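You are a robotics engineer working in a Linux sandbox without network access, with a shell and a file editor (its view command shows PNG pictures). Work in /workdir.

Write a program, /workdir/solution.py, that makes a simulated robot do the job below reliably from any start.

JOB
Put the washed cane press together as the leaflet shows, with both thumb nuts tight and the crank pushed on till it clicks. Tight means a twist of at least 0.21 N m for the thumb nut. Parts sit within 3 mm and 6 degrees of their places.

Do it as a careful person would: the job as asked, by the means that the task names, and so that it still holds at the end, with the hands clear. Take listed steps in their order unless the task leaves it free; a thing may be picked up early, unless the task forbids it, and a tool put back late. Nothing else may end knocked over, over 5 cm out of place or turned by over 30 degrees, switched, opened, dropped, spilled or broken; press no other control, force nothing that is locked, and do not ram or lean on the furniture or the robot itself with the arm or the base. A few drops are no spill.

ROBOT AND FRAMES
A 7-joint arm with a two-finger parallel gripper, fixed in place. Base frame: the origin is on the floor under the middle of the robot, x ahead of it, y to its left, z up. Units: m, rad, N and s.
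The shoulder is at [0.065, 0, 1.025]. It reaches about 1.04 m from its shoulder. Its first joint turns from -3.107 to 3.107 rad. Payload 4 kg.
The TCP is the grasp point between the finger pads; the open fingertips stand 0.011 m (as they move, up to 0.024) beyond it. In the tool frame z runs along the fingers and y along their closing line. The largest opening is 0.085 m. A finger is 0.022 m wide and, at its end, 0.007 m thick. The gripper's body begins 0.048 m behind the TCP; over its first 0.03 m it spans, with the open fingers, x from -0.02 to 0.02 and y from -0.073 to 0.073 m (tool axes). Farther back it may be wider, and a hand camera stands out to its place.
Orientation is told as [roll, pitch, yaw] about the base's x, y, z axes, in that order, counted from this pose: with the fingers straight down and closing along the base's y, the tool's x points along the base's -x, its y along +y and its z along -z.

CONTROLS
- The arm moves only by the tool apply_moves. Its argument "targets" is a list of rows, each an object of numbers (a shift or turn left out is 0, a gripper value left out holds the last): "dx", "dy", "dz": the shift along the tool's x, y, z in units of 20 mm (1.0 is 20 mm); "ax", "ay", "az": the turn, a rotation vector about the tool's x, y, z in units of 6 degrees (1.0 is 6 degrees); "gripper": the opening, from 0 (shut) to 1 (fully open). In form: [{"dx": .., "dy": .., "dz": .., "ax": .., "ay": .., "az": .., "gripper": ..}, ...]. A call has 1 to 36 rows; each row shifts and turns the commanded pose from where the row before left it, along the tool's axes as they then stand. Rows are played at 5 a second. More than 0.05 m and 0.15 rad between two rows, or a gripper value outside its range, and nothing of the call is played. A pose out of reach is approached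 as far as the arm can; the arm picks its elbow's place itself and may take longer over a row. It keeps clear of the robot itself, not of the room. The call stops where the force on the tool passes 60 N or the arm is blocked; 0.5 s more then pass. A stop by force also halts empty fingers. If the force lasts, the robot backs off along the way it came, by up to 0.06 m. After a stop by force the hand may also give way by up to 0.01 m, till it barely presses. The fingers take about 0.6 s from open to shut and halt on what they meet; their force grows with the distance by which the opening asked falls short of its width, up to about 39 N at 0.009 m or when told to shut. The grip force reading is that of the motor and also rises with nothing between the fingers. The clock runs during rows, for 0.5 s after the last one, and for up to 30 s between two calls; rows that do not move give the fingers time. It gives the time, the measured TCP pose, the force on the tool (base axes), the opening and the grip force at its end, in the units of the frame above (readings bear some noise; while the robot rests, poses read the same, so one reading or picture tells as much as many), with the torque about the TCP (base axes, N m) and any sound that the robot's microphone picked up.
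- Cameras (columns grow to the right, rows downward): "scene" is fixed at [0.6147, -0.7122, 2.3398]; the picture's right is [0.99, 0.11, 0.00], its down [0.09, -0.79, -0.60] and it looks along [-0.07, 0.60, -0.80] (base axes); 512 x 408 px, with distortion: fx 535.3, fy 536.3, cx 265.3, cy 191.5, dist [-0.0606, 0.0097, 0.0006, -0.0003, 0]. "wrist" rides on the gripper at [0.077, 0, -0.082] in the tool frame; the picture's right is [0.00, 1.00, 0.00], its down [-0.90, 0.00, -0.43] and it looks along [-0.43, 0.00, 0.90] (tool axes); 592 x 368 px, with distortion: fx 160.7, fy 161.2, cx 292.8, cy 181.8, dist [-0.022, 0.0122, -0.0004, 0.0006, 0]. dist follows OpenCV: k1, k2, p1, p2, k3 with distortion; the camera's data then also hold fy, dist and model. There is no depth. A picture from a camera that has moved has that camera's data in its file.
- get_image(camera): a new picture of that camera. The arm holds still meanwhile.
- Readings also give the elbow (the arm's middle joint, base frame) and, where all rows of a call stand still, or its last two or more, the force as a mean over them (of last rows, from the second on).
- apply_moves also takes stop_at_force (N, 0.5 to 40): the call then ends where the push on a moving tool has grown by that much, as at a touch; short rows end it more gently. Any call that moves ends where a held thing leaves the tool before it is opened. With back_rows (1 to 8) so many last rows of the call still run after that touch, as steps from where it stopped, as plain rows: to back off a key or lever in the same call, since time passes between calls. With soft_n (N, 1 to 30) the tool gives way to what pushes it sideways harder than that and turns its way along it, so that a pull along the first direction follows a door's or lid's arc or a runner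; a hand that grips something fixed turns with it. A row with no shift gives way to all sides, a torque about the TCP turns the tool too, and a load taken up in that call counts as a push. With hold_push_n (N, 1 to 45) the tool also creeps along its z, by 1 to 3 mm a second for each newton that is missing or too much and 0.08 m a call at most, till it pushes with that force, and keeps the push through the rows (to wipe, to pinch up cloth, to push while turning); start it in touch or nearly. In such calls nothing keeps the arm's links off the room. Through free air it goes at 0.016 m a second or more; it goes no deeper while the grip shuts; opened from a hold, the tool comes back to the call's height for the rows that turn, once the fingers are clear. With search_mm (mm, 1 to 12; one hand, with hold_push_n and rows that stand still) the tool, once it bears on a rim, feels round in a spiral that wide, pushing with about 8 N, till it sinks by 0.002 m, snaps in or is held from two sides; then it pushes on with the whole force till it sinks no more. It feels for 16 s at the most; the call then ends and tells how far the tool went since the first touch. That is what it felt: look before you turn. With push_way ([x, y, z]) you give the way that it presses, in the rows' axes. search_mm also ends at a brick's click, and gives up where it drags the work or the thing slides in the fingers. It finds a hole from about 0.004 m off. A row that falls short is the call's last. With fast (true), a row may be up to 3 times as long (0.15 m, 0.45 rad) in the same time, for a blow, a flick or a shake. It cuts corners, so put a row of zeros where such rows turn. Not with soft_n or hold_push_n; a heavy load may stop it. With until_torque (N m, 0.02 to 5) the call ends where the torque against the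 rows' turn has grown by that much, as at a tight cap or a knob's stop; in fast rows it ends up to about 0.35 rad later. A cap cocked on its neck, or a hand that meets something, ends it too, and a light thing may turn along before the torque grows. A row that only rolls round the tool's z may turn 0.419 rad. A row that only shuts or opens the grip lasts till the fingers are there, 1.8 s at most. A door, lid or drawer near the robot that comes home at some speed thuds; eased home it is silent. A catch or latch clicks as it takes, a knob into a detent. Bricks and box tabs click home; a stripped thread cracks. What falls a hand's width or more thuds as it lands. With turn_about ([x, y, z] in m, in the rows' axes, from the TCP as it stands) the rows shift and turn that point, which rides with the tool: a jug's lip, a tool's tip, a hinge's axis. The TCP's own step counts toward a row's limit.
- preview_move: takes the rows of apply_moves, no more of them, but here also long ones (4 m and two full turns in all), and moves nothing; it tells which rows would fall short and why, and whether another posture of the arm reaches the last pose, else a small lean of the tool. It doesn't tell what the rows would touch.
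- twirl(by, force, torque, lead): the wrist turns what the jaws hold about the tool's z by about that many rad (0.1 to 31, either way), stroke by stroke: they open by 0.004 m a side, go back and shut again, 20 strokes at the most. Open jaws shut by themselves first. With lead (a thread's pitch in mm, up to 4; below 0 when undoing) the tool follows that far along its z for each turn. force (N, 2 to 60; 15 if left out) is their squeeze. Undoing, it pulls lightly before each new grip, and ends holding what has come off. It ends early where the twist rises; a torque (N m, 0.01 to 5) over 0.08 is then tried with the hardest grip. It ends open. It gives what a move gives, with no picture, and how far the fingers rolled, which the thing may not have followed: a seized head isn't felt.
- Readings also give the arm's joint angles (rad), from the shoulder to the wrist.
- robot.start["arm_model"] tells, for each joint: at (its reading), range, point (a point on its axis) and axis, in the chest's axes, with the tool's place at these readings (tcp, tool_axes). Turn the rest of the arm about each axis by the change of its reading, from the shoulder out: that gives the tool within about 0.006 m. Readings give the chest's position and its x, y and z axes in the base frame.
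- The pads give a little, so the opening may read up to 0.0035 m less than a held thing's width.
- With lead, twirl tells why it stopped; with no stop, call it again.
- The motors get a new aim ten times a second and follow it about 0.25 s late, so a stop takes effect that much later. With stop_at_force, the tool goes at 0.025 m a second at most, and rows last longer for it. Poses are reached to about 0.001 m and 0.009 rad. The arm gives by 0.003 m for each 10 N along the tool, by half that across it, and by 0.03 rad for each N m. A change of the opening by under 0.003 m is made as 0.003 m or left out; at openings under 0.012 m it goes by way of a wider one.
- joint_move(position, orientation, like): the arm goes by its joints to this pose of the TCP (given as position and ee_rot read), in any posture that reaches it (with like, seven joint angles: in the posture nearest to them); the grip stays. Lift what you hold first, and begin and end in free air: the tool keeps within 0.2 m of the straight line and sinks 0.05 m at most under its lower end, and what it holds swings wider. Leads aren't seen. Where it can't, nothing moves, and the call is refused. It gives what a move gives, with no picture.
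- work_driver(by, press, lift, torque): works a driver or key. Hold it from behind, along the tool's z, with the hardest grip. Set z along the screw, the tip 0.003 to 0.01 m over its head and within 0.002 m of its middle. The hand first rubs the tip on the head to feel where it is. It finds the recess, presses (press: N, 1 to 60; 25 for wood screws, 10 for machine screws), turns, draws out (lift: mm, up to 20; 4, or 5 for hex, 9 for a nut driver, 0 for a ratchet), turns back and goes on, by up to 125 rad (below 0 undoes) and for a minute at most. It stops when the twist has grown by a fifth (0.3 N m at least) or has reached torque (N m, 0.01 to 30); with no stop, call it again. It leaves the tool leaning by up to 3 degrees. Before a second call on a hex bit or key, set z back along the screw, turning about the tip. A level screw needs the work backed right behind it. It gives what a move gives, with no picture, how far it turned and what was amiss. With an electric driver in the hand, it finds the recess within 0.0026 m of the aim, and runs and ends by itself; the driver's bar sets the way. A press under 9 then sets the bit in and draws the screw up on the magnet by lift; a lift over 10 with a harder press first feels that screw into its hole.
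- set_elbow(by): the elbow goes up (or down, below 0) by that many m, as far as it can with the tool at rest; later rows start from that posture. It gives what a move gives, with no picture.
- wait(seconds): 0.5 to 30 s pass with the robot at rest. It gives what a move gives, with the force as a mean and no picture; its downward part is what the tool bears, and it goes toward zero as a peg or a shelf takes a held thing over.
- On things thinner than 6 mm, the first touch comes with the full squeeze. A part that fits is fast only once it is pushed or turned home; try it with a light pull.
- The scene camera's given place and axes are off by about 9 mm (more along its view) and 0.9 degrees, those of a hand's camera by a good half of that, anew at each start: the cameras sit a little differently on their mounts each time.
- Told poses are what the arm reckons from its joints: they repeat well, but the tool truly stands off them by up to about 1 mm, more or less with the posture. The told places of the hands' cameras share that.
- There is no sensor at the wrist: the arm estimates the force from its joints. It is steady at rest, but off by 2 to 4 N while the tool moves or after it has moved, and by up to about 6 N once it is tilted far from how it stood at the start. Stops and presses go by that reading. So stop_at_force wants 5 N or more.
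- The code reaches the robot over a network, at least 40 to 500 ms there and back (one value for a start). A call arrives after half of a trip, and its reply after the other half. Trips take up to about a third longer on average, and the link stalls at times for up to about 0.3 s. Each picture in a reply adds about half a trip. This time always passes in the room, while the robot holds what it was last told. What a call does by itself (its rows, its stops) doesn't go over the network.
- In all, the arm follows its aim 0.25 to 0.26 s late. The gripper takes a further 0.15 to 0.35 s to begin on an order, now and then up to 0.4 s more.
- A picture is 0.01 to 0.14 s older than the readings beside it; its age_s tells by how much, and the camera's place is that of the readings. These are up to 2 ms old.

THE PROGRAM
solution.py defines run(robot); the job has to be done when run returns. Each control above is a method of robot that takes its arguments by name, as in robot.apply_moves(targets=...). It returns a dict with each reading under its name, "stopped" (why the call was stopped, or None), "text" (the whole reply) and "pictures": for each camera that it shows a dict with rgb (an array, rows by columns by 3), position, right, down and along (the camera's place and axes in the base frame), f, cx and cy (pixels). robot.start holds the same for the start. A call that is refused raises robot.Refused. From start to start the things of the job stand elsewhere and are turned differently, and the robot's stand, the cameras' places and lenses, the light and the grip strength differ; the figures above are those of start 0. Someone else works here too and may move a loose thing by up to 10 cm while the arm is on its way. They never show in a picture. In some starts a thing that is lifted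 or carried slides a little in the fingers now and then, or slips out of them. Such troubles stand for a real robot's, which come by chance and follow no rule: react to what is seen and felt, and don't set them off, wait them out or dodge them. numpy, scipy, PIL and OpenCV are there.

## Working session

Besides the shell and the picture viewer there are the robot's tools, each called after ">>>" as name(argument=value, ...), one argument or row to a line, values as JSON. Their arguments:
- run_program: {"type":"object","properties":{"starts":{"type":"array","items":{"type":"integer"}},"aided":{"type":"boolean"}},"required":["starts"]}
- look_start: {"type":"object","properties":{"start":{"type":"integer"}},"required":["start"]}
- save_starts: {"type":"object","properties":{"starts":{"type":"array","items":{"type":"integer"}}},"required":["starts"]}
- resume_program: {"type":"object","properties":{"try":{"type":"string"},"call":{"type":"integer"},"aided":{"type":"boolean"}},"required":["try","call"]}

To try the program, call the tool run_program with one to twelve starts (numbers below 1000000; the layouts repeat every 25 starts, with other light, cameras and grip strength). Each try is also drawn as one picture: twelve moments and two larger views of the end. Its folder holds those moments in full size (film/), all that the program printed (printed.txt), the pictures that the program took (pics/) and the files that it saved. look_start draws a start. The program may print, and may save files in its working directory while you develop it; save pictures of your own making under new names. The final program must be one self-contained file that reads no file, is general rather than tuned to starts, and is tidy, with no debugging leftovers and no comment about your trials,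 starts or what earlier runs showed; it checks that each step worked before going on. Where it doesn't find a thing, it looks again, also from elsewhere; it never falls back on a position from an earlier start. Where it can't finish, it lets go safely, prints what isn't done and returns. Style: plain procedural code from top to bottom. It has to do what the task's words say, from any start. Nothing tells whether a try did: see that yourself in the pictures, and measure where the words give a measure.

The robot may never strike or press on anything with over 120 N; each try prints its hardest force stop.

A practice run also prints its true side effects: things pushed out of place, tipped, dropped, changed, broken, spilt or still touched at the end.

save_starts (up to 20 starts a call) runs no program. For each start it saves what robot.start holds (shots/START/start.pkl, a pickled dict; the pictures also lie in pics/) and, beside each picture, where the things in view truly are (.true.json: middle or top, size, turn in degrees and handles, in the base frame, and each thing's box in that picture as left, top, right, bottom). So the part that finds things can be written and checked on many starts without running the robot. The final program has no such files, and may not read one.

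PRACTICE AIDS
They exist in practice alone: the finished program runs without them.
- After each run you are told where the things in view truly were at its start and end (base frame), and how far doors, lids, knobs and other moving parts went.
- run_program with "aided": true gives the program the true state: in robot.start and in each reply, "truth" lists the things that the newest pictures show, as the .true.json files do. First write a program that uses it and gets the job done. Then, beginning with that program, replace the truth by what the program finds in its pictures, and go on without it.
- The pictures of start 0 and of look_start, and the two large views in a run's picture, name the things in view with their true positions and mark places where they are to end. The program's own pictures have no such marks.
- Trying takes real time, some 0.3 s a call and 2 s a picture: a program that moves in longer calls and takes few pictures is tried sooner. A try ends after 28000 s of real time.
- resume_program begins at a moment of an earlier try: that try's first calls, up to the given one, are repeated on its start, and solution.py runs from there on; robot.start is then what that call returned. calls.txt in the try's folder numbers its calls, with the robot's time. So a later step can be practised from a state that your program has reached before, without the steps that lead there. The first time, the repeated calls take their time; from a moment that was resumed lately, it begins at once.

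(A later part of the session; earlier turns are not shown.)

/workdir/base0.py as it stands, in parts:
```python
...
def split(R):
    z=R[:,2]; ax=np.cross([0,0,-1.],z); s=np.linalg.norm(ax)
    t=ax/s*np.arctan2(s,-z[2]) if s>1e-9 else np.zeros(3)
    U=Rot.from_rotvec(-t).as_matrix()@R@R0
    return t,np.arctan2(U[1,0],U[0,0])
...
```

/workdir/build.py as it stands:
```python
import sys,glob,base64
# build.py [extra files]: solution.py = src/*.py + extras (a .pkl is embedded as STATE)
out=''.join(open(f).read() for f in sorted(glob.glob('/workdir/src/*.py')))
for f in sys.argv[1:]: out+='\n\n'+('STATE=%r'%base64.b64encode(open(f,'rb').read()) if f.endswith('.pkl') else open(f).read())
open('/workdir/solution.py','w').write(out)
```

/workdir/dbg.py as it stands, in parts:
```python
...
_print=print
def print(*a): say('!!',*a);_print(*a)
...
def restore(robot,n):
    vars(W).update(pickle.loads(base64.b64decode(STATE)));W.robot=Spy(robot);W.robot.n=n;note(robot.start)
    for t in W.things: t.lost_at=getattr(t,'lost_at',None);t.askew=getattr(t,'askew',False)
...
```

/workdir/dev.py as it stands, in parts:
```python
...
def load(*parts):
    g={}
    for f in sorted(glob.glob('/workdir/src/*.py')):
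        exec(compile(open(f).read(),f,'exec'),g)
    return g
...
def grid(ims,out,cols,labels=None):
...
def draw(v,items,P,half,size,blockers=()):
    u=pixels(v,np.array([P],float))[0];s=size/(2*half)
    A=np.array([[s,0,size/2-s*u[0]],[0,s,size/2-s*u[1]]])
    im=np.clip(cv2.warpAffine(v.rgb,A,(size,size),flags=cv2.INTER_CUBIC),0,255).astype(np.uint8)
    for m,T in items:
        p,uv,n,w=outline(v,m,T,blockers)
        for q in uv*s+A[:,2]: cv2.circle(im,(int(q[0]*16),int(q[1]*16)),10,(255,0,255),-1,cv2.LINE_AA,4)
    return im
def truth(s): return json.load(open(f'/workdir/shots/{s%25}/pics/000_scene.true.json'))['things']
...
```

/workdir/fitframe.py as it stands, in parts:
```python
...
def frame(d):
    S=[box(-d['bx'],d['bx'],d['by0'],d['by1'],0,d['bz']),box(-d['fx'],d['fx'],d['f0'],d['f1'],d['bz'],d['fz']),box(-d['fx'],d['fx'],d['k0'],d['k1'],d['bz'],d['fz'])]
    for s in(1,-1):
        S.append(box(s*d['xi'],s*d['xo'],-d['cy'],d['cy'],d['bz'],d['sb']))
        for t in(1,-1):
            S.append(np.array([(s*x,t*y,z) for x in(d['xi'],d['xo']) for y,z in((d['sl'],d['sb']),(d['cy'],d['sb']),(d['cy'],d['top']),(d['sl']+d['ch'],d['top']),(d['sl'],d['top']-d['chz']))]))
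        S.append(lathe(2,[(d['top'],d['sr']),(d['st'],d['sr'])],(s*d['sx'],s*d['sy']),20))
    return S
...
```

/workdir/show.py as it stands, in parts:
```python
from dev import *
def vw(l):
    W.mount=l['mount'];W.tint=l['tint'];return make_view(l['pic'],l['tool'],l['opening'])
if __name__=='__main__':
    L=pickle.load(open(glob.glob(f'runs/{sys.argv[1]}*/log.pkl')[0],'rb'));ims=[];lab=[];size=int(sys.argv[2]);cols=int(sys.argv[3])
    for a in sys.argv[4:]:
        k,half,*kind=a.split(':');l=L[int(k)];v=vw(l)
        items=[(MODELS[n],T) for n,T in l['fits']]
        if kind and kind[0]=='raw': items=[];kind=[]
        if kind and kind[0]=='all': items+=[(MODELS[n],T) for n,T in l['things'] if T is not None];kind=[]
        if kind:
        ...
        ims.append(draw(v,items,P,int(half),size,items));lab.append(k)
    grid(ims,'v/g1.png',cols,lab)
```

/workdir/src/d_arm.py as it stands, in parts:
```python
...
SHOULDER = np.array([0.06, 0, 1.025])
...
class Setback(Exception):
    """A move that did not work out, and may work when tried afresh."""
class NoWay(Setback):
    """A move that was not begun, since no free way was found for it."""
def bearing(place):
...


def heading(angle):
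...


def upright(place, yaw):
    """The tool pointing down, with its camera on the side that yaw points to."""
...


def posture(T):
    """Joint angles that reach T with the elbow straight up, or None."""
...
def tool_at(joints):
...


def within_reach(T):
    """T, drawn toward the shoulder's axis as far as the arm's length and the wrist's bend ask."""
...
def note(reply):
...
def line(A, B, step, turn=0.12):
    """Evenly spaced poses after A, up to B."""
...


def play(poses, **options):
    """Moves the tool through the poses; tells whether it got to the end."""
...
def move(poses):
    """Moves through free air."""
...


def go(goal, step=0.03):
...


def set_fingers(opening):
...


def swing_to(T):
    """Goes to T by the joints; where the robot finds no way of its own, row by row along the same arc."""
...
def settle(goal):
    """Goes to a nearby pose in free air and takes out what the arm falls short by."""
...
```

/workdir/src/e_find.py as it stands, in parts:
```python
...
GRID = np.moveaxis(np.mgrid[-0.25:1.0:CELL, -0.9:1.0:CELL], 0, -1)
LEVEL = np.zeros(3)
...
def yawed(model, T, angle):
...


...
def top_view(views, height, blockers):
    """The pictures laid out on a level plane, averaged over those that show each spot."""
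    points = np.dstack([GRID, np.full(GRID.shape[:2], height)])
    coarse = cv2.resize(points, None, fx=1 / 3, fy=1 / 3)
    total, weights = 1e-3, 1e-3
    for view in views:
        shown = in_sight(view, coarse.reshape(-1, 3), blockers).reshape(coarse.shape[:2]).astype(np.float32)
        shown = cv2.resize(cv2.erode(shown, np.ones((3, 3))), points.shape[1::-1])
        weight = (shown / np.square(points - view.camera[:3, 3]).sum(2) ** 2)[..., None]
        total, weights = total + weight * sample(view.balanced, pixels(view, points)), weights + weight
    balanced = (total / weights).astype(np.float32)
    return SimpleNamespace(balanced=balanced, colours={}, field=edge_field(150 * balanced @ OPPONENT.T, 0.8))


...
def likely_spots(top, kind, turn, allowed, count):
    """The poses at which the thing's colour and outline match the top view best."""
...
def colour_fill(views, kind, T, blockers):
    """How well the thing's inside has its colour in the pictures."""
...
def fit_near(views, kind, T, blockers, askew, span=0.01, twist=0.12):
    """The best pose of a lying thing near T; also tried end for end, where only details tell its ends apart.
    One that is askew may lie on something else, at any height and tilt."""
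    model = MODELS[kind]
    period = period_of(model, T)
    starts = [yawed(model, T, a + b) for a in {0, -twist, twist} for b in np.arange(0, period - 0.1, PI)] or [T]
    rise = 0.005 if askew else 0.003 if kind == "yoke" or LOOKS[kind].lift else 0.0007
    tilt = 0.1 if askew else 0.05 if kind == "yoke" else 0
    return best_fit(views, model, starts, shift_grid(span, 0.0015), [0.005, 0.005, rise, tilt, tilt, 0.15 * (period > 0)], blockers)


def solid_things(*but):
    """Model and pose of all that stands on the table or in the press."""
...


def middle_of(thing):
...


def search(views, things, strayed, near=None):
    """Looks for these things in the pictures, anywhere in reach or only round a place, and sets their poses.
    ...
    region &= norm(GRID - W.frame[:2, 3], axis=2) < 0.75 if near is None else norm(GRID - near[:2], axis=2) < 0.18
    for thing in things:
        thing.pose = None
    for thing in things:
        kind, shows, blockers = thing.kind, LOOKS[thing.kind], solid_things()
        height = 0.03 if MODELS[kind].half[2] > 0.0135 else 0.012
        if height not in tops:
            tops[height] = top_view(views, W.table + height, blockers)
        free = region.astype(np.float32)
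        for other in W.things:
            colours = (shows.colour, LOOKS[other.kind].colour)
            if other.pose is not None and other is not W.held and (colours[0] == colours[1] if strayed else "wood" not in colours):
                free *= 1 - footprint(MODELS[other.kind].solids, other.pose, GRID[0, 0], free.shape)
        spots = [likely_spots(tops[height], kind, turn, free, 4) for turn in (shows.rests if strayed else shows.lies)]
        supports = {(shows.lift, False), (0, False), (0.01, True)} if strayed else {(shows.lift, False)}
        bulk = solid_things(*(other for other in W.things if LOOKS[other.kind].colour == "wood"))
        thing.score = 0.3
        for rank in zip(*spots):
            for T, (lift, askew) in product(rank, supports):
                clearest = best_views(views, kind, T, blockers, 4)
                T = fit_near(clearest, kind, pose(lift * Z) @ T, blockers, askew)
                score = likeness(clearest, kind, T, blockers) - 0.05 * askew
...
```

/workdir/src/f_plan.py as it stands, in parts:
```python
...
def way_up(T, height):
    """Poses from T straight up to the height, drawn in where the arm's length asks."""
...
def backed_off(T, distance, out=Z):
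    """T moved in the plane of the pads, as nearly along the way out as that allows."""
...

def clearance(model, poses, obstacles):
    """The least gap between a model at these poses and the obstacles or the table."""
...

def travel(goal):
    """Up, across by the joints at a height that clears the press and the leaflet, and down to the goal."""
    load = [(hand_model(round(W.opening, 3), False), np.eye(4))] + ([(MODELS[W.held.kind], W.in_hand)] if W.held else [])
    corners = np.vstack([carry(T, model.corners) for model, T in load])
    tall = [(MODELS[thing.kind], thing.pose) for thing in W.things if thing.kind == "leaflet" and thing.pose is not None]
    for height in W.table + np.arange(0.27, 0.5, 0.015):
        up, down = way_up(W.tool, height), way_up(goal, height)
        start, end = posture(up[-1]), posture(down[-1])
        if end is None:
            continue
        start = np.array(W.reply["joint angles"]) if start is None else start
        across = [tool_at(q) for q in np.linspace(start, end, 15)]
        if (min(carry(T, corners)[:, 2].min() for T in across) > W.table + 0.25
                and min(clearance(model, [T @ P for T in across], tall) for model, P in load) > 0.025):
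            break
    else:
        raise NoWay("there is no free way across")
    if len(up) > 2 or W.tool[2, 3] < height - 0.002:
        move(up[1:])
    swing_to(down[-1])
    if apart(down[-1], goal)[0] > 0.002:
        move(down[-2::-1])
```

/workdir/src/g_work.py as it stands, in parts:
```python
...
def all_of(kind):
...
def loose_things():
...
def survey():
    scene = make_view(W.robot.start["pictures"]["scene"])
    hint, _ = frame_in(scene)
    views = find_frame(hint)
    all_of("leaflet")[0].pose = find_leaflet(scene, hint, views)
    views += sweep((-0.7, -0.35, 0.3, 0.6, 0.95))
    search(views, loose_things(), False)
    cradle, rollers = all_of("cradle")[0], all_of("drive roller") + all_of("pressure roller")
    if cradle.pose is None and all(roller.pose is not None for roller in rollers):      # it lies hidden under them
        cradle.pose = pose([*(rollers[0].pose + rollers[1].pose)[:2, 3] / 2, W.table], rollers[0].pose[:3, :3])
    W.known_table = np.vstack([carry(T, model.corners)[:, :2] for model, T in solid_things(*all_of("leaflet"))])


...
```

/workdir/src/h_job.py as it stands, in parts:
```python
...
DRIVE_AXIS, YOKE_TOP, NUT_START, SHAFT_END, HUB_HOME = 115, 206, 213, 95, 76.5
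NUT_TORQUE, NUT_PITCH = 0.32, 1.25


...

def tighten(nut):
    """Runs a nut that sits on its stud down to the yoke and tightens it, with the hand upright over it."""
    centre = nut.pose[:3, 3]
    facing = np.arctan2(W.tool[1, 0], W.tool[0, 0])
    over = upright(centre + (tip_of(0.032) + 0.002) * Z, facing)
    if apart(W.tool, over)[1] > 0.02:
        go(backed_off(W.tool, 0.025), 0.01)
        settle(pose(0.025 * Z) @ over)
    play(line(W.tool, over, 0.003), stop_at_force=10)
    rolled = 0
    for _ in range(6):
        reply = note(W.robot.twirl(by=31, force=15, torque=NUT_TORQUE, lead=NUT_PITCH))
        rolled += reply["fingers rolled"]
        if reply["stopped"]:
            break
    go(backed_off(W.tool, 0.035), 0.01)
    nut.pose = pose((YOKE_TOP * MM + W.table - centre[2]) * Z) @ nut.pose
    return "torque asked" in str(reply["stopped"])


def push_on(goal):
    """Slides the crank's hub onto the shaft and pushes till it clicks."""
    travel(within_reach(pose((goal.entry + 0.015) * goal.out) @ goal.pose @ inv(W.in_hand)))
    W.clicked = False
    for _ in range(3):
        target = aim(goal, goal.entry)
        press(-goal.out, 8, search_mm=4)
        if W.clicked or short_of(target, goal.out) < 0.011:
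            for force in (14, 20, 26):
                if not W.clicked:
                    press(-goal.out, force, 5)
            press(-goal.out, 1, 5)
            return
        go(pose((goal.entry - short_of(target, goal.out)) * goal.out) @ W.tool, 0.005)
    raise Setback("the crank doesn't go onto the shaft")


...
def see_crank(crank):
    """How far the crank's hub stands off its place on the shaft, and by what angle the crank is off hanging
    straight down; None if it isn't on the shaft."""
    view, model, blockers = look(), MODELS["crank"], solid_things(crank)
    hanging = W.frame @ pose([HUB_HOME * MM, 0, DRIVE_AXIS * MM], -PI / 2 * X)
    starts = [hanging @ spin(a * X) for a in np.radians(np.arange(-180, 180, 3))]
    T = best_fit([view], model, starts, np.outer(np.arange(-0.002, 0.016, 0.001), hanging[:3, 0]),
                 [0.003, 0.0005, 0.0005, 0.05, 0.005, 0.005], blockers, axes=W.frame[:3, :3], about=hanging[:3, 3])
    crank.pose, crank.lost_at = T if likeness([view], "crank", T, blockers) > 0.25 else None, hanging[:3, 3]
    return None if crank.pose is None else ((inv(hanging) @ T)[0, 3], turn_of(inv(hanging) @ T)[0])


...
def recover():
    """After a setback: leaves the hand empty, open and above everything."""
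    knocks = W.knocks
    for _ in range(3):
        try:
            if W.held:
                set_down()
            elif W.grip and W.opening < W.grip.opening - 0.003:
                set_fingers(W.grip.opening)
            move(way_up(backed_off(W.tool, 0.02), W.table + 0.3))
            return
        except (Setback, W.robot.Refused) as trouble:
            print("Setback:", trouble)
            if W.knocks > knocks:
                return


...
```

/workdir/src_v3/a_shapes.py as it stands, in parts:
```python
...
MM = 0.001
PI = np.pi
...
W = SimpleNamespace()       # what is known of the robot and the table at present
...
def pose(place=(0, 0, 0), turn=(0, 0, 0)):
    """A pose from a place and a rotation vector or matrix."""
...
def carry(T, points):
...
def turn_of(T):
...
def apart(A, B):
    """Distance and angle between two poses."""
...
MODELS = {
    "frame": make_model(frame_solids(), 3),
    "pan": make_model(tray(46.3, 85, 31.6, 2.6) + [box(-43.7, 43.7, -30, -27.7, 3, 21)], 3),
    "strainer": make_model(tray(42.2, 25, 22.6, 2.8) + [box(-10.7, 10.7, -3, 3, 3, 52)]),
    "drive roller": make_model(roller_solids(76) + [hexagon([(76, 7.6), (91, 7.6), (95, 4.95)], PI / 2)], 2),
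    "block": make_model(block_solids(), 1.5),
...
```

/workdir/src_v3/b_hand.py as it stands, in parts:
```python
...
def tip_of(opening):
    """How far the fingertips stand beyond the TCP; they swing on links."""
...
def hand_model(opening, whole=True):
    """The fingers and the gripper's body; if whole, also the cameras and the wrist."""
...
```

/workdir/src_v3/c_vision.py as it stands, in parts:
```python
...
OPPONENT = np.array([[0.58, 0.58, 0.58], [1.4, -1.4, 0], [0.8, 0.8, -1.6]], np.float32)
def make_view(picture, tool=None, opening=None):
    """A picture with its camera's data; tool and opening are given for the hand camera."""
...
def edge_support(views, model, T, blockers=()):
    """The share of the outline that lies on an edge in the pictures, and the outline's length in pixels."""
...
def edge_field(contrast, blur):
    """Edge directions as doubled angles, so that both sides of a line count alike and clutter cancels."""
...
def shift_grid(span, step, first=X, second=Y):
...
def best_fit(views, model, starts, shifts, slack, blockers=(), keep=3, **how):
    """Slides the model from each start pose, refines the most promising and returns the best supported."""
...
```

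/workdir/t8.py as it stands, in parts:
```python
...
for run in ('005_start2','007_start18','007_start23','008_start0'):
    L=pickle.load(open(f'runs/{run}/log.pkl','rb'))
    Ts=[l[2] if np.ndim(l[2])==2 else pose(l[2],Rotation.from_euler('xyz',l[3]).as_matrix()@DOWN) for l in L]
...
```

```bash
cd /workdir && cat > ex15.py <<'EOF'
def run(robot):
    def sh(tag,r): _print(tag,np.round(r['joint angles'],2),np.round(r['position'],4),r['stopped'],r.get('fingers rolled'),r.get('strokes'),r['force'],r['opening'],r['t'])
    restore(robot,395);W.held=None
    sh('start',robot.start)
    c=W.tool[:3,3].copy()
    over=lambda roll: upright(c,bearing(c)+roll)
    move(line(W.tool,over(1.5),.01));sh('back',W.reply)
    for k in range(16):
        r=note(robot.twirl(by=3, force=15, torque=0.32, lead=1.25));sh('twirl',r)
        if r['stopped']: break
        c[2]-=.00125*r['fingers rolled']/2/PI
        move(line(W.tool,over(0),.01,.14)+line(over(0),over(1.5),.01,.14));sh('back',W.reply)
        if abs(W.reply['joint angles'][2])>.6: sh('elbow',note(robot.set_elbow(by=.05)))
    go(backed_off(W.tool,.03),.01)
EOF
python build.py runs/027_start112/state_361.pkl dbg.py ex15.py && echo ok
```

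```text
ok
```

>>> resume_program(
  try="027_start112",
  call=395,
)

```text
start 112: the program ran to its end; ended at 1060 s after 27 calls; force stops 0; side effects: none; picture: runs/031_start112/film.png
truly, at the start (base frame, m): juice pan middle [0.277, 0.473, 0.756], turned 135.0 degrees; pulp strainer middle [0.402, 0.556, 0.766], turned 148.0 degrees; drive roller middle [0.595, 0.242, 0.773], turned 106.0 degrees; bearing block middle [0.193, 0.544, 0.758], turned -88.0 degrees; bearing block middle [0.331, 0.197, 0.758], turned -159.0 degrees; pressure roller middle [0.647, 0.322, 0.773], turned 58.0 degrees; top yoke middle [0.33, 0.71, 0.77], turned -115.0 degrees; thumb nut middle [0.135, 0.411, 0.749], turned -144.0 degrees; thumb nut middle [0.223, 0.342, 0.749], turned 0.0 degrees; press crank middle [0.529, 0.119, 0.753], turned 61.0 degrees
truly, at the end (base frame, m): juice pan middle [0.439, 0.366, 0.768], turned -45.0 degrees; pulp strainer middle [0.4, 0.327, 0.782], turned 135.0 degrees; drive roller middle [0.469, 0.378, 0.855], turned 45.0 degrees; bearing block middle [0.421, 0.427, 0.881], turned -45.0 degrees; bearing block middle [0.499, 0.35, 0.881], turned 135.0 degrees; pressure roller middle [0.46, 0.389, 0.908], turned -135.0 degrees; top yoke middle [0.46, 0.39, 0.945], turned 135.0 degrees; thumb nut middle [0.518, 0.37, 0.955], turned 164.0 degrees; thumb nut middle [0.401, 0.408, 0.955], turned -33.0 degrees; press crank middle [0.529, 0.119, 0.753], turned 61.0 degrees; roller cradle middle [0.614, 0.285, 0.749], turned -41.0 degrees; leaflet middle [0.752, 0.459, 0.873], turned -50.0 degrees; yoke rest middle [0.285, 0.701, 0.752], turned -53.0 degrees
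894.1
twirl [ 0.95  0.58  0.14  1.28 -0.08  1.29 -1.44] [0.4011 0.4078 0.9776] None 3.002 2 [0.5, -0.1, 0.5] 0.0472 903.5
back [ 0.57  0.65 -0.57  1.27  0.35  1.32  1.24] [0.3998 0.4074 0.9768] None None None [1.2, -1.0, 0.5] 0.0472 908.8
twirl [ 0.96  0.58  0.14  1.28 -0.07  1.29 -1.45] [0.4009 0.4077 0.9771] None 3.002 2 [0.2, -0.7, -0.6] 0.0476 918.2
back [ 0.56  0.64 -0.58  1.28  0.35  1.31  1.25] [0.4005 0.4074 0.9773] None None None [0.7, 0.6, 0.8] 0.0476 923.5
twirl [ 0.95  0.57  0.13  1.3  -0.08  1.27 -1.43] [0.4011 0.4074 0.9769] None 3.002 2 [-0.7, 0.1, -0.2] 0.0472 932.9
back [ 0.56  0.65 -0.58  1.27  0.35  1.32  1.24] [0.4007 0.4076 0.9769] None None None [0.4, -0.2, 0.5] 0.0472 938.2
twirl [ 0.95  0.58  0.13  1.28 -0.08  1.28 -1.44] [0.401  0.4076 0.9766] None 3.002 2 [0.7, 0.7, 1.0] 0.0456 947.6
back [ 0.56  0.65 -0.59  1.28  0.35  1.31  1.24] [0.3998 0.4074 0.9747] None None None [0.2, 0.6, 0.0] 0.0456 952.9
twirl [ 0.95  0.58  0.13  1.29 -0.07  1.27 -1.44] [0.4012 0.4073 0.9747] None 3.002 2 [1.0, -0.1, -0.1] 0.0452 962.3
back [ 0.56  0.65 -0.58  1.26  0.36  1.33  1.24] [0.4003 0.4077 0.9756] None None None [0.9, 0.4, 1.2] 0.0452 967.5
twirl [ 0.95  0.58  0.13  1.29 -0.07  1.28 -1.45] [0.4014 0.4076 0.9756] None 3.002 2 [0.8, -0.4, 0.3] 0.0472 977.3
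back [ 0.56  0.65 -0.59  1.28  0.36  1.31  1.24] [0.3999 0.4071 0.9739] None None None [0.1, 0.0, 0.6] 0.0472 982.5
twirl [ 0.94  0.58  0.13  1.29 -0.07  1.28 -1.44] [0.4011 0.4078 0.9737] None 3.002 2 [1.2, 0.9, 0.3] 0.0476 992.0
back [ 0.56  0.65 -0.59  1.29  0.36  1.31  1.23] [0.3999 0.407  0.9734] None None None [-0.1, -0.6, 0.9] 0.0476 997.2
twirl [ 0.95  0.58  0.13  1.3  -0.07  1.26 -1.45] [0.4004 0.4077 0.9734] None 3.002 2 [0.8, -1.0, 0.0] 0.0472 1007.0
back [ 0.55  0.65 -0.59  1.28  0.36  1.31  1.24] [0.4013 0.4079 0.9735] None None None [0.6, 0.0, 0.0] 0.0472 1012.2
twirl [ 0.94  0.58  0.13  1.3  -0.08  1.26 -1.44] [0.4002 0.4077 0.9728] None 3.002 2 [0.6, 1.0, 0.4] 0.0456 1021.7
back [ 0.56  0.66 -0.59  1.27  0.36  1.32  1.24] [0.4007 0.408  0.9724] None None None [0.3, 0.5, 1.0] 0.0456 1026.9
twirl [ 0.94  0.58  0.13  1.3  -0.07  1.27 -1.44] [0.4012 0.4076 0.9724] None 3.002 2 [0.6, -0.2, 0.6] 0.0456 1036.4
back [ 0.55  0.66 -0.59  1.28  0.36  1.31  1.23] [0.3998 0.4071 0.9721] None None None [-0.7, 0.3, 0.1] 0.0456 1041.6
twirl [ 0.68  0.62 -0.35  1.28  0.21  1.28  0.36] [0.4009 0.4077 0.9706] the twist at the wrist rose to the torque asked for 1.728 3 [0.5, 0.8, 0.2] 0.0464 1058.2
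```

```bash
cd /workdir && python - <<'EOF'
def sub(f,a,b):
    s=open(f).read(); assert s.count(a)==1,(f,a,s.count(a)); open(f,'w').write(s.replace(a,b))
s=open('src/h_job.py').read()
a=s.index('def tighten(nut):');b=s.index('def push_on(goal):')
s=s[:a]+'''def tighten(nut):
    """Runs a nut that sits on its stud down to the yoke and tightens it; tells whether the torque was reached.
    The wrist is wound back before each stroke, so that it stays well inside its range."""
    foot, lowest = nut.pose[:3, 3].copy(), W.table + YOKE_TOP * MM

    def over(roll, lift=0.0):
        return upright(foot + (tip_of(0.032) + 0.002 + lift) * Z, bearing(foot) + roll)

    go(backed_off(W.tool, 0.035), 0.01)
    travel(over(0, 0.03))
    set_fingers(NUT_CLEAR)
    go(over(STROKE / 2, 0.03))
    settle(over(STROKE / 2, 0.03))
    if not play(line(W.tool, over(STROKE / 2), 0.003), stop_at_force=10):
        raise Setback("the fingers met something over the nut")
    for _ in range(22):
        reply = note(W.robot.twirl(by=STROKE, force=15, torque=NUT_TORQUE, lead=NUT_PITCH))
        foot[2] = max(foot[2] - NUT_PITCH * MM * reply["fingers rolled"] / (2 * PI), lowest)
        set_fingers(NUT_CLEAR)
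        if reply["stopped"]:
            break
        move(line(W.tool, over(0), 0.01) + line(over(0), over(STROKE / 2), 0.01))
    nut.pose = pose(foot, nut.pose[:3, :3])
    go(backed_off(W.tool, 0.035), 0.01)
    return "torque asked" in str(reply["stopped"])


'''+s[b:]
open('src/h_job.py','w').write(s)
sub('src/h_job.py','NUT_TORQUE, NUT_PITCH = 0.32, 1.25\n','NUT_TORQUE, NUT_PITCH, NUT_CLEAR, STROKE = 0.32, 1.25, 0.042, 3.0\n')
sub('src/h_job.py','move(way_up(backed_off(W.tool, 0.02), W.table + 0.3))','move(free_way_up(backed_off(W.tool, 0.02), W.table + 0.3))')
s=open('src/f_plan.py').read()
a=s.index('def travel(goal):')
s=s[:a]+'''def load():
    """Model and pose, in the tool's axes, of the hand and of what it holds."""
    return [(hand_model(round(W.opening, 3)), np.eye(4))] + ([(MODELS[W.held.kind], W.in_hand)] if W.held else [])


def free_way_up(T, height):
    """The way straight up from T; where that would brush something, one that steps aside first."""
    def room(way):
        return min(clearance(model, [step @ P for step in way[1:]], solid_things()) for model, P in load())

    straight = way_up(T, height)
    if room(straight) > 0:
        return straight
    asides = [within_reach(pose(0.05 * heading(k * PI / 4)) @ T) for k in range(8)]
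    best = max(([T] + line(T, aside, 0.005) + way_up(aside, height)[1:] for aside in asides), key=room)
    return best if room(best) > 0.002 else straight


def travel(goal):
    """Up, across by the joints at a height that clears the press and the leaflet, and down to the goal."""
    corners = np.vstack([carry(T, model.corners) for model, T in load()])
    tall = [(MODELS[thing.kind], thing.pose) for thing in all_of("leaflet") if thing.pose is not None]
    for height in W.table + np.arange(0.27, 0.5, 0.015):
        up, down = free_way_up(W.tool, height), free_way_up(goal, height)
        start, end = posture(up[-1]), posture(down[-1])
        if end is None:
            continue
        start = np.array(W.reply["joint angles"]) if start is None else start
        across = [tool_at(q) for q in np.linspace(start, end, 15)]
        if (min(carry(T, corners)[:, 2].min() for T in across) > W.table + 0.25
                and min(clearance(model, [T @ P for T in across], tall) for model, P in load()) > 0.025):
            break
    else:
        raise NoWay("there is no free way across")
    if len(up) > 2 or W.tool[2, 3] < height - 0.002:
        move(up[1:])
    swing_to(down[-1])
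    if apart(down[-1], goal)[0] > 0.002:
        move(down[-2::-1])
'''
open('src/f_plan.py','w').write(s)
EOF
cat > t36.py <<'EOF'
from dev import *
np.set_printoptions(suppress=True,precision=3,linewidth=150)
vars(W).update(pickle.load(open('runs/027_start117/state_387.pkl','rb')))
L=pickle.load(open('runs/027_start117/log.pkl','rb'))
T=L[81]['tool'];W.opening=.04
t=time.time();way=free_way_up(T,W.table+.27);print(time.time()-t)
for P in way: print((inv(W.frame)@P)[:3,3],clearance(hand_model(.04),[P],solid_things()))
T=L[82]['tool'];t=time.time();way=free_way_up(T,W.table+.27);print(time.time()-t)
EOF
python t36.py
```

```text
0.20916318893432617
[0.098 0.021 0.161] 0.01007850406771756
[0.102 0.018 0.161] 0.011056428519368285
[0.105 0.015 0.161] 0.014671213308818713
[0.108 0.012 0.161] 0.01220174340497694
[0.111 0.009 0.161] 0.010894125582640708
[0.115 0.005 0.161] 0.009620342673710452
[0.118 0.002 0.161] 0.00968402676350498
[ 0.121 -0.001  0.161] 0.009981487670880727
[ 0.124 -0.004  0.161] 0.010219215916188656
[ 0.127 -0.007  0.161] 0.012400838805054722
[ 0.131 -0.011  0.161] 0.014598354948039263
[ 0.134 -0.014  0.161] 0.016962264296677212
[ 0.128 -0.024  0.188] 0.03
[ 0.118 -0.042  0.215] 0.026850846179941937
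[ 0.108 -0.059  0.243] 0.014796868885887906
[ 0.098 -0.076  0.27 ] 0.02976798035366672
0.003501415252685547
```

```bash
cd /workdir && grep -A22 "== block 191" runs/027_start116/log.txt | cut -c1-200; cat > t37.py <<'EOF'
from dev import *
from show import vw
import dev
ims=[];lab=[]
for run,ks in (('027_start116',(33,34,39,40,41,42,45,46)),('027_start115',(32,33,42,43))):
    L=pickle.load(open(f'runs/{run}/log.pkl','rb'))
    for k in ks:
        l=L[k];v=vw(l);W.table=l['frame'][2,3]
        n=L[k+1];c=[T for m,T in n['things'] if m=='block' and T is not None] or [T for m,T in l['things'] if m=='block' and T is not None]
        T=min(c,key=lambda T:norm(T[:3,3]-l['tool'][:3,3]))
        if norm(T[:3,3]-l['tool'][:3,3])>.2: T=min([T for m,T in l['things'] if m=='block' and T is not None],key=lambda T:norm(T[:3,3]-l['tool'][:3,3]))
        e=edge_support([v],MODELS['block'],T)[0];f=colour_fill([v],'block',T,())
        ims.append(draw(v,[(MODELS['block'],T)],carry(T,MODELS['block'].middle),40,300));lab.append('%d e%.2f c%.2f'%(k,e,f))
grid(ims,'v/g1.png',4,lab)
EOF
python t37.py
```

```text
== block 191 t 315.8
  plan block ([0.0, 0.0, 27.0], [1.0, 0.0, 0.0], 'lean 6/6', True, '[-55.0, 0.0, 123.0][-0.0, 0.0, 180.0]')
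  close_in[39..40] False -
  plan block ([0.0, 0.0, 27.0], [1.0, 0.0, 0.0], 'lean 6/6', True, '[-55.0, 0.0, 123.0][-0.0, 0.0, 180.0]')
  search [43, 44] True [('block', 0.32)]
  close_in[41..44] False -
  plan block ([0.0, 0.0, 27.0], [1.0, 0.0, 0.0], 'lean 6/6', True, '[-55.0, 0.0, 123.0][-0.0, 0.0, 180.0]')
  close_in[45..46] True -
  held[47] #242 0.65 moved [-0.1, -0.1, -0.3] [0.0, -0.1, -0.1] open 23.1 -
  held[48] #247 0.58 moved [0.0, -0.0, -0.2] [0.0, 0.2, -0.1] open 23.1 -
  held[49] #250 0.59 moved [0.0, -0.0, 0.1] [-0.0, 0.0, 0.0] open 23.1 -
  #256 apply_moves {'stop_at_force': 6} stopped in row 8: the force on the tool changed by as much as was aske [-0.3, 0.6, 2.0] {}
  held[50] #258 0.34 moved [0.0, 0.0, -0.1] [-0.0, 0.0, -0.0] open 23.1 -
  put [0.1, -0.2, 0.3][-0.0, -0.3, 0.3]
  seated[51] False 0.60 [-1.7, -9.0, 0.5][-0.1, -2.3, 1.8] -
  seated[54] True 0.60 [-0.1, 0.4, 0.1][-0.1, 0.1, 0.1] -
== pressure roller 277 t 444.2
  plan pressure roller ([0.0, 0.0, 0.0], [0.0, 1.0, 0.0], 'lean 0/0', True, '[-0.0, 0.0, 168.0][-0.0, 0.0, 180.0]')
  close_in[55..56] True -
  held[57] #296 0.48 moved [0.2, -0.2, -0.3] [-0.0, -0.1, -0.3] open 47.6 -
  held[58] #301 0.48 moved [-0.1, 0.0, 0.2] [-0.0, -0.0, -0.1] open 47.6 -
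  held[59] #306 0.51 moved [0.1, 0.0, -0.2] [0.0, 0.2, 0.1] open 47.6 -
  #311 apply_moves {'stop_at_force': 6} stopped in row 12: the force on the tool changed by as much as was ask [0.7, 0.4, -3.8] {}
```

View /workdir/v/g1.png

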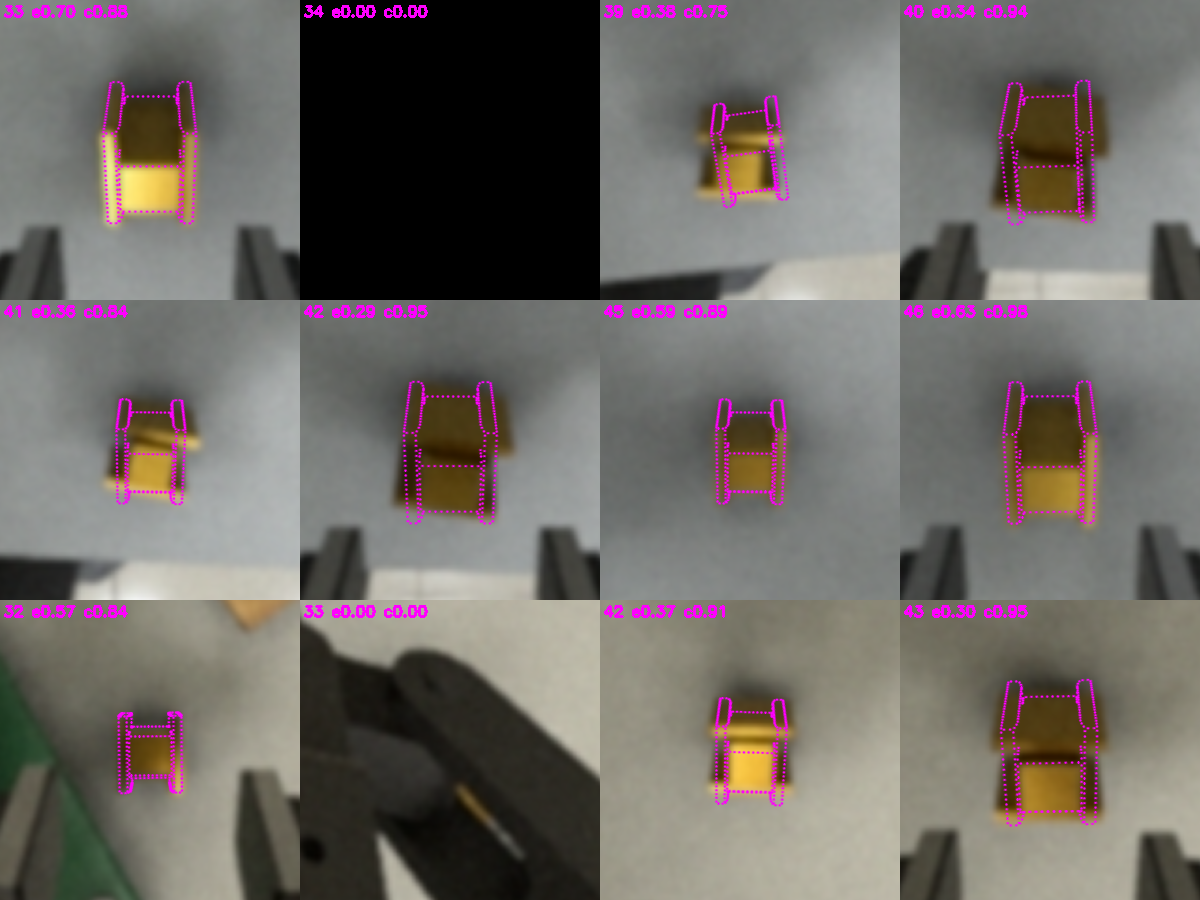

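```bash
cd /workdir && python - <<'EOF'
def sub(f,a,b):
    s=open(f).read(); assert s.count(a)==1,(f,a,s.count(a)); open(f,'w').write(s.replace(a,b))
sub('src/e_find.py','''    starts = [yawed(model, T, a + b) for a in {0, -twist, twist} for b in np.arange(0, period - 0.1, PI)] or [T]
''','''    squarish = kind == "block"
    twists = np.arange(-7, 9) * PI / 16 if squarish else {0, -twist, twist}
    starts = [yawed(model, T, a + b) for a in twists for b in np.arange(0, period - 0.1, PI)] or [T]
''')
sub('src/e_find.py','''    return best_fit(views, model, starts, shift_grid(span, 0.0015), [0.005, 0.005, rise, tilt, tilt, 0.15 * (period > 0)], blockers)
''','''    slack = [0.005, 0.005, rise, tilt, tilt, 0.15 * (period > 0)]
    return best_fit(views, model, starts, shift_grid(span, 0.0015), slack, blockers, 6 if squarish else 3)
''')
EOF
cat > t38.py <<'EOF'
from dev import *
from show import vw
from multiprocessing import Pool
NAME={'yoke':'top yoke','strainer':'pulp strainer','crank':'press crank','pan':'juice pan','block':'bearing block','nut':'thumb nut','cradle':'roller cradle'}
def one(d):
    s=int(d.split('start')[-1]);f=sorted(glob.glob(d+'/state_*.pkl'),key=lambda f:int(f.split('_')[-1][:-4]))[0]
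    vars(W).update(pickle.load(open(f,'rb')));mount,tint=W.mount,W.tint
    L=pickle.load(open(d+'/log.pkl','rb'));n=int(f.split('_')[-1][:-4])
    views=[make_view(l['pic'],l['tool'],l['opening']) for l in L[1:] if l['n']<=n]
    t0=time.time();search(views,loose_things(),False);out=d+' %.0fs'%(time.time()-t0)
    for t in loose_things():
        if t.pose is None: out+=' %s NONE'%t.kind;continue
        ts=[q for q in truth(s) if q['name']==NAME.get(t.kind,t.kind)]
        if not ts: continue
        q=min(ts,key=lambda q:norm(q['centre']-middle_of(t)));e=norm(q['centre']-middle_of(t))*1e3
        if t.kind=='block' or e>4 or t.score<.42:
            dy=(np.degrees(np.arctan2(t.pose[1,0],t.pose[0,0]))-q['yaw']+90)%180-90
            out+=' | %s %.2f %.1fmm %.0f'%(t.kind,t.score,e,dy)
    return out
if __name__=='__main__':
    ds=[d for d in sorted(glob.glob('runs/0[12]*')) if glob.glob(d+'/state_3?.pkl') and glob.glob(d+'/log.pkl') and int(d[5:8])>=20]
    with Pool(4) as p:
        for o in p.imap(one,ds): print(o)
EOF
nproc; OMP_NUM_THREADS=1 OPENBLAS_NUM_THREADS=1 python t38.py 2>&1 | tail -25
```

```text
2
runs/021_start2 49s | block 0.53 1.9mm -0 | block 0.53 1.3mm -1 yoke rest NONE
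runs/021_start3 48s | block 0.54 1.1mm 0 | block 0.60 1.6mm 0
runs/022_start4 55s | pressure roller 0.37 2.7mm 88 | block 0.50 0.3mm -1 | block 0.53 0.9mm -1
runs/022_start5 52s | pressure roller 0.36 4.4mm 71 | block 0.50 1.1mm 1 | block 0.43 0.8mm -0
runs/022_start6 42s | block 0.60 1.1mm 2 | block 0.61 1.5mm -1
runs/022_start7 42s | block 0.51 1.3mm 0 | block 0.41 1.0mm -0
runs/023_start10 40s | block 0.71 0.4mm -0 | block 0.48 0.7mm 1
runs/023_start11 41s | block 0.62 1.7mm -1 | block 0.53 2.3mm 2
runs/023_start8 44s | block 0.52 1.1mm 1 | block 0.44 1.3mm 0
runs/023_start9 41s | block 0.64 0.2mm -2 | block 0.64 0.9mm -1 cradle NONE
runs/027_start112 41s | block 0.63 1.2mm 0 | block 0.54 0.7mm -0
runs/027_start113 42s | block 0.63 0.9mm -1 | block 0.52 0.9mm 1
runs/027_start114 49s | drive roller 0.41 2.8mm 34 | block 0.55 1.6mm -1 | block 0.42 1.2mm -2
runs/027_start115 44s | block 0.56 0.4mm 0 | block 0.61 0.5mm -3
runs/027_start116 47s | block 0.46 1.6mm -4 | block 0.54 0.6mm -0 cradle NONE
runs/027_start117 45s | drive roller 0.32 468.5mm -42 | block 0.53 0.7mm -2 | block 0.45 0.6mm -0
```

```bash
cd /workdir && cat > t39.py <<'EOF'
from dev import *
import dev
G=dev._g
d=sys.argv[1];kind=sys.argv[2]
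s=int(d.split('start')[-1]);f=sorted(glob.glob(d+'/state_*.pkl'),key=lambda f:int(f.split('_')[-1][:-4]))[0]
vars(W).update(pickle.load(open(f,'rb')))
L=pickle.load(open(d+'/log.pkl','rb'));n=int(f.split('_')[-1][:-4])
views=[make_view(l['pic'],l['tool'],l['opening']) for l in L[1:] if l['n']<=n]
true=all_of(kind)[0].pose;print('run had',middle_of(all_of(kind)[0]))
old=G['likeness']
def lk(v,k,T,b=()):
    r=old(v,k,T,b)
    if k in(kind,'pressure roller'): print(k,round(r,2),round(edge_support(v,MODELS[k],T,b)[0],2),carry(T,MODELS[k].middle).round(3),np.degrees(turn_of(T)).round())
    return r
G['likeness']=lk
search(views,loose_things()[:6],False)
top=top_view(views,W.table+.03,solid_things())
im=np.clip(top.balanced*150,0,255).astype(np.uint8)
grid([cv2.resize(im,None,fx=2.4,fy=2.4)],'v/g1.png',1)
EOF
python t39.py runs/027_start117 "drive roller"
```

```text
run had [ 0.48119686 -0.29753747  0.77210046]
pressure roller 0.57 0.59 [ 0.575 -0.314  0.772] [ 0.  0. 72.]
drive roller 0.32 0.33 [ 0.68  -0.723  0.771] [  0.   0. 178.]
drive roller 0.14 0.15 [0.036 0.222 0.772] [0. 0. 3.]
drive roller 0.12 0.13 [0.07  0.245 0.773] [  -0.   -0. -177.]
drive roller 0.18 0.21 [0.28  0.115 0.772] [ 0.  0. 90.]
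```

View /workdir/v/g1.png

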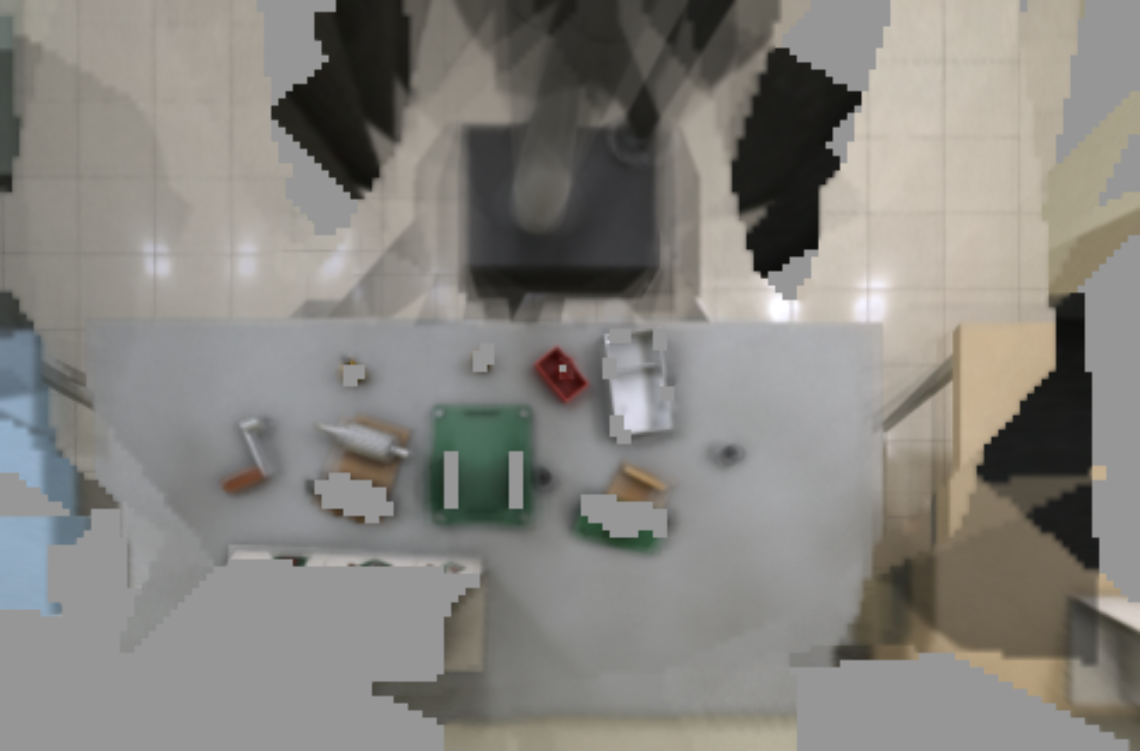

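```bash
cd /workdir && python - <<'EOF'
def sub(f,a,b):
    s=open(f).read(); assert s.count(a)==1,(f,a,s.count(a)); open(f,'w').write(s.replace(a,b))
sub('src/e_find.py','''    return SimpleNamespace(balanced=balanced, colours={}, field=edge_field(150 * balanced @ OPPONENT.T, 0.8))
''','''    return SimpleNamespace(balanced=balanced, seen=weights[..., 0] > 0.01, colours={},
                           field=edge_field(150 * balanced @ OPPONENT.T, 0.8))


def table_top(views):
    """The cells of the table top: the hull of the largest even grey area."""
    top = top_view(views, W.table, solid_things())
    level = top.balanced.mean(2)
    grey = top.seen & (np.ptp(top.balanced, axis=2) < 0.09 * level) & (np.abs(level - 1) < 0.4)
    _, areas = cv2.connectedComponents(cv2.erode(grey.astype(np.uint8), np.ones((7, 7))))
    largest = areas == np.bincount(areas.ravel(), (areas > 0).ravel()).argmax()
    hull = cv2.convexHull(cv2.findNonZero(largest.astype(np.uint8)))
    return cv2.fillConvexPoly(np.zeros(grey.shape, np.uint8), hull, 1)
''')
sub('src/e_find.py','free = region.astype(np.float32)','free = region * (0.6 + 0.4 * W.table_top)')
sub('src/e_find.py','''        spots = [likely_spots(tops[height], kind, turn, free, 4) for turn''','''        count = 8 if shows.colour == "steel" else 4
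        spots = [likely_spots(tops[height], kind, turn, free, count) for turn''')
sub('src/g_work.py','''    search(views, loose_things(), False)
''','''    W.table_top = table_top(views)
    search(views, loose_things(), False)
''')
EOF
cat > t40.py <<'EOF'
from dev import *
from multiprocessing import Pool
def one(d):
    f=sorted(glob.glob(d+'/state_*.pkl'),key=lambda f:int(f.split('_')[-1][:-4]))[0]
    vars(W).update(pickle.load(open(f,'rb')))
    L=pickle.load(open(d+'/log.pkl','rb'));n=int(f.split('_')[-1][:-4])
    views=[make_view(l['pic'],l['tool'],l['opening']) for l in L[1:] if l['n']<=n]
    had={t.kind:middle_of(t) for t in loose_things() if t.pose is not None}
    for t in loose_things(): t.pose=None
    m=table_top(views);top=top_view(views,W.table+.03,solid_things())
    region = (norm(GRID - SHOULDER[:2], axis=2) > 0.18) & (norm(GRID - SHOULDER[:2], axis=2) < 0.95)&(norm(GRID - W.frame[:2, 3], axis=2) < 0.75)
    out=d
    for kind in ('pan','drive roller'):
        for free in (region*1.,region*(.6+.4*m)):
            sp=likely_spots(top,kind,LEVEL,free,10)
            r=[k for k,T in enumerate(sp) if norm((carry(T,MODELS[kind].middle)-had[kind])[:2])<.022]
            out+=' %s:%s'%(kind,r[:1])
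    im=np.clip(top.balanced*150,0,255).astype(np.uint8).copy()
    cv2.drawContours(im,cv2.findContours(m,0,2)[0],-1,(255,0,255),2)
    return out,cv2.resize(im,None,fx=.63,fy=.63,interpolation=cv2.INTER_AREA)
if __name__=='__main__':
    ds=[d for d in sorted(glob.glob('runs/0[12]*')) if glob.glob(d+'/state_3?.pkl') and glob.glob(d+'/log.pkl') and int(d[5:8])>=20]
    with Pool(2) as p: R=p.map(one,ds)
    for o,_ in R: print(o)
    grid([i for _,i in R],'v/g1.png',4)
EOF
OMP_NUM_THREADS=1 OPENBLAS_NUM_THREADS=1 python t40.py 2>&1 | tail -25
```

```text
runs/021_start2 pan:[0] pan:[0] drive roller:[0] drive roller:[0]
runs/021_start3 pan:[0] pan:[0] drive roller:[0] drive roller:[0]
runs/022_start4 pan:[0] pan:[0] drive roller:[0] drive roller:[0]
runs/022_start5 pan:[0] pan:[0] drive roller:[0] drive roller:[0]
runs/022_start6 pan:[0] pan:[0] drive roller:[0] drive roller:[0]
runs/022_start7 pan:[0] pan:[0] drive roller:[0] drive roller:[0]
runs/023_start10 pan:[0] pan:[0] drive roller:[0] drive roller:[0]
runs/023_start11 pan:[0] pan:[0] drive roller:[0] drive roller:[0]
runs/023_start8 pan:[0] pan:[0] drive roller:[0] drive roller:[0]
runs/023_start9 pan:[0] pan:[0] drive roller:[0] drive roller:[0]
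runs/027_start112 pan:[0] pan:[0] drive roller:[1] drive roller:[0]
runs/027_start113 pan:[0] pan:[0] drive roller:[2] drive roller:[0]
runs/027_start114 pan:[0] pan:[] drive roller:[0] drive roller:[]
runs/027_start115 pan:[0] pan:[0] drive roller:[0] drive roller:[0]
runs/027_start116 pan:[0] pan:[0] drive roller:[0] drive roller:[0]
runs/027_start117 pan:[0] pan:[0] drive roller:[4] drive roller:[2]
```

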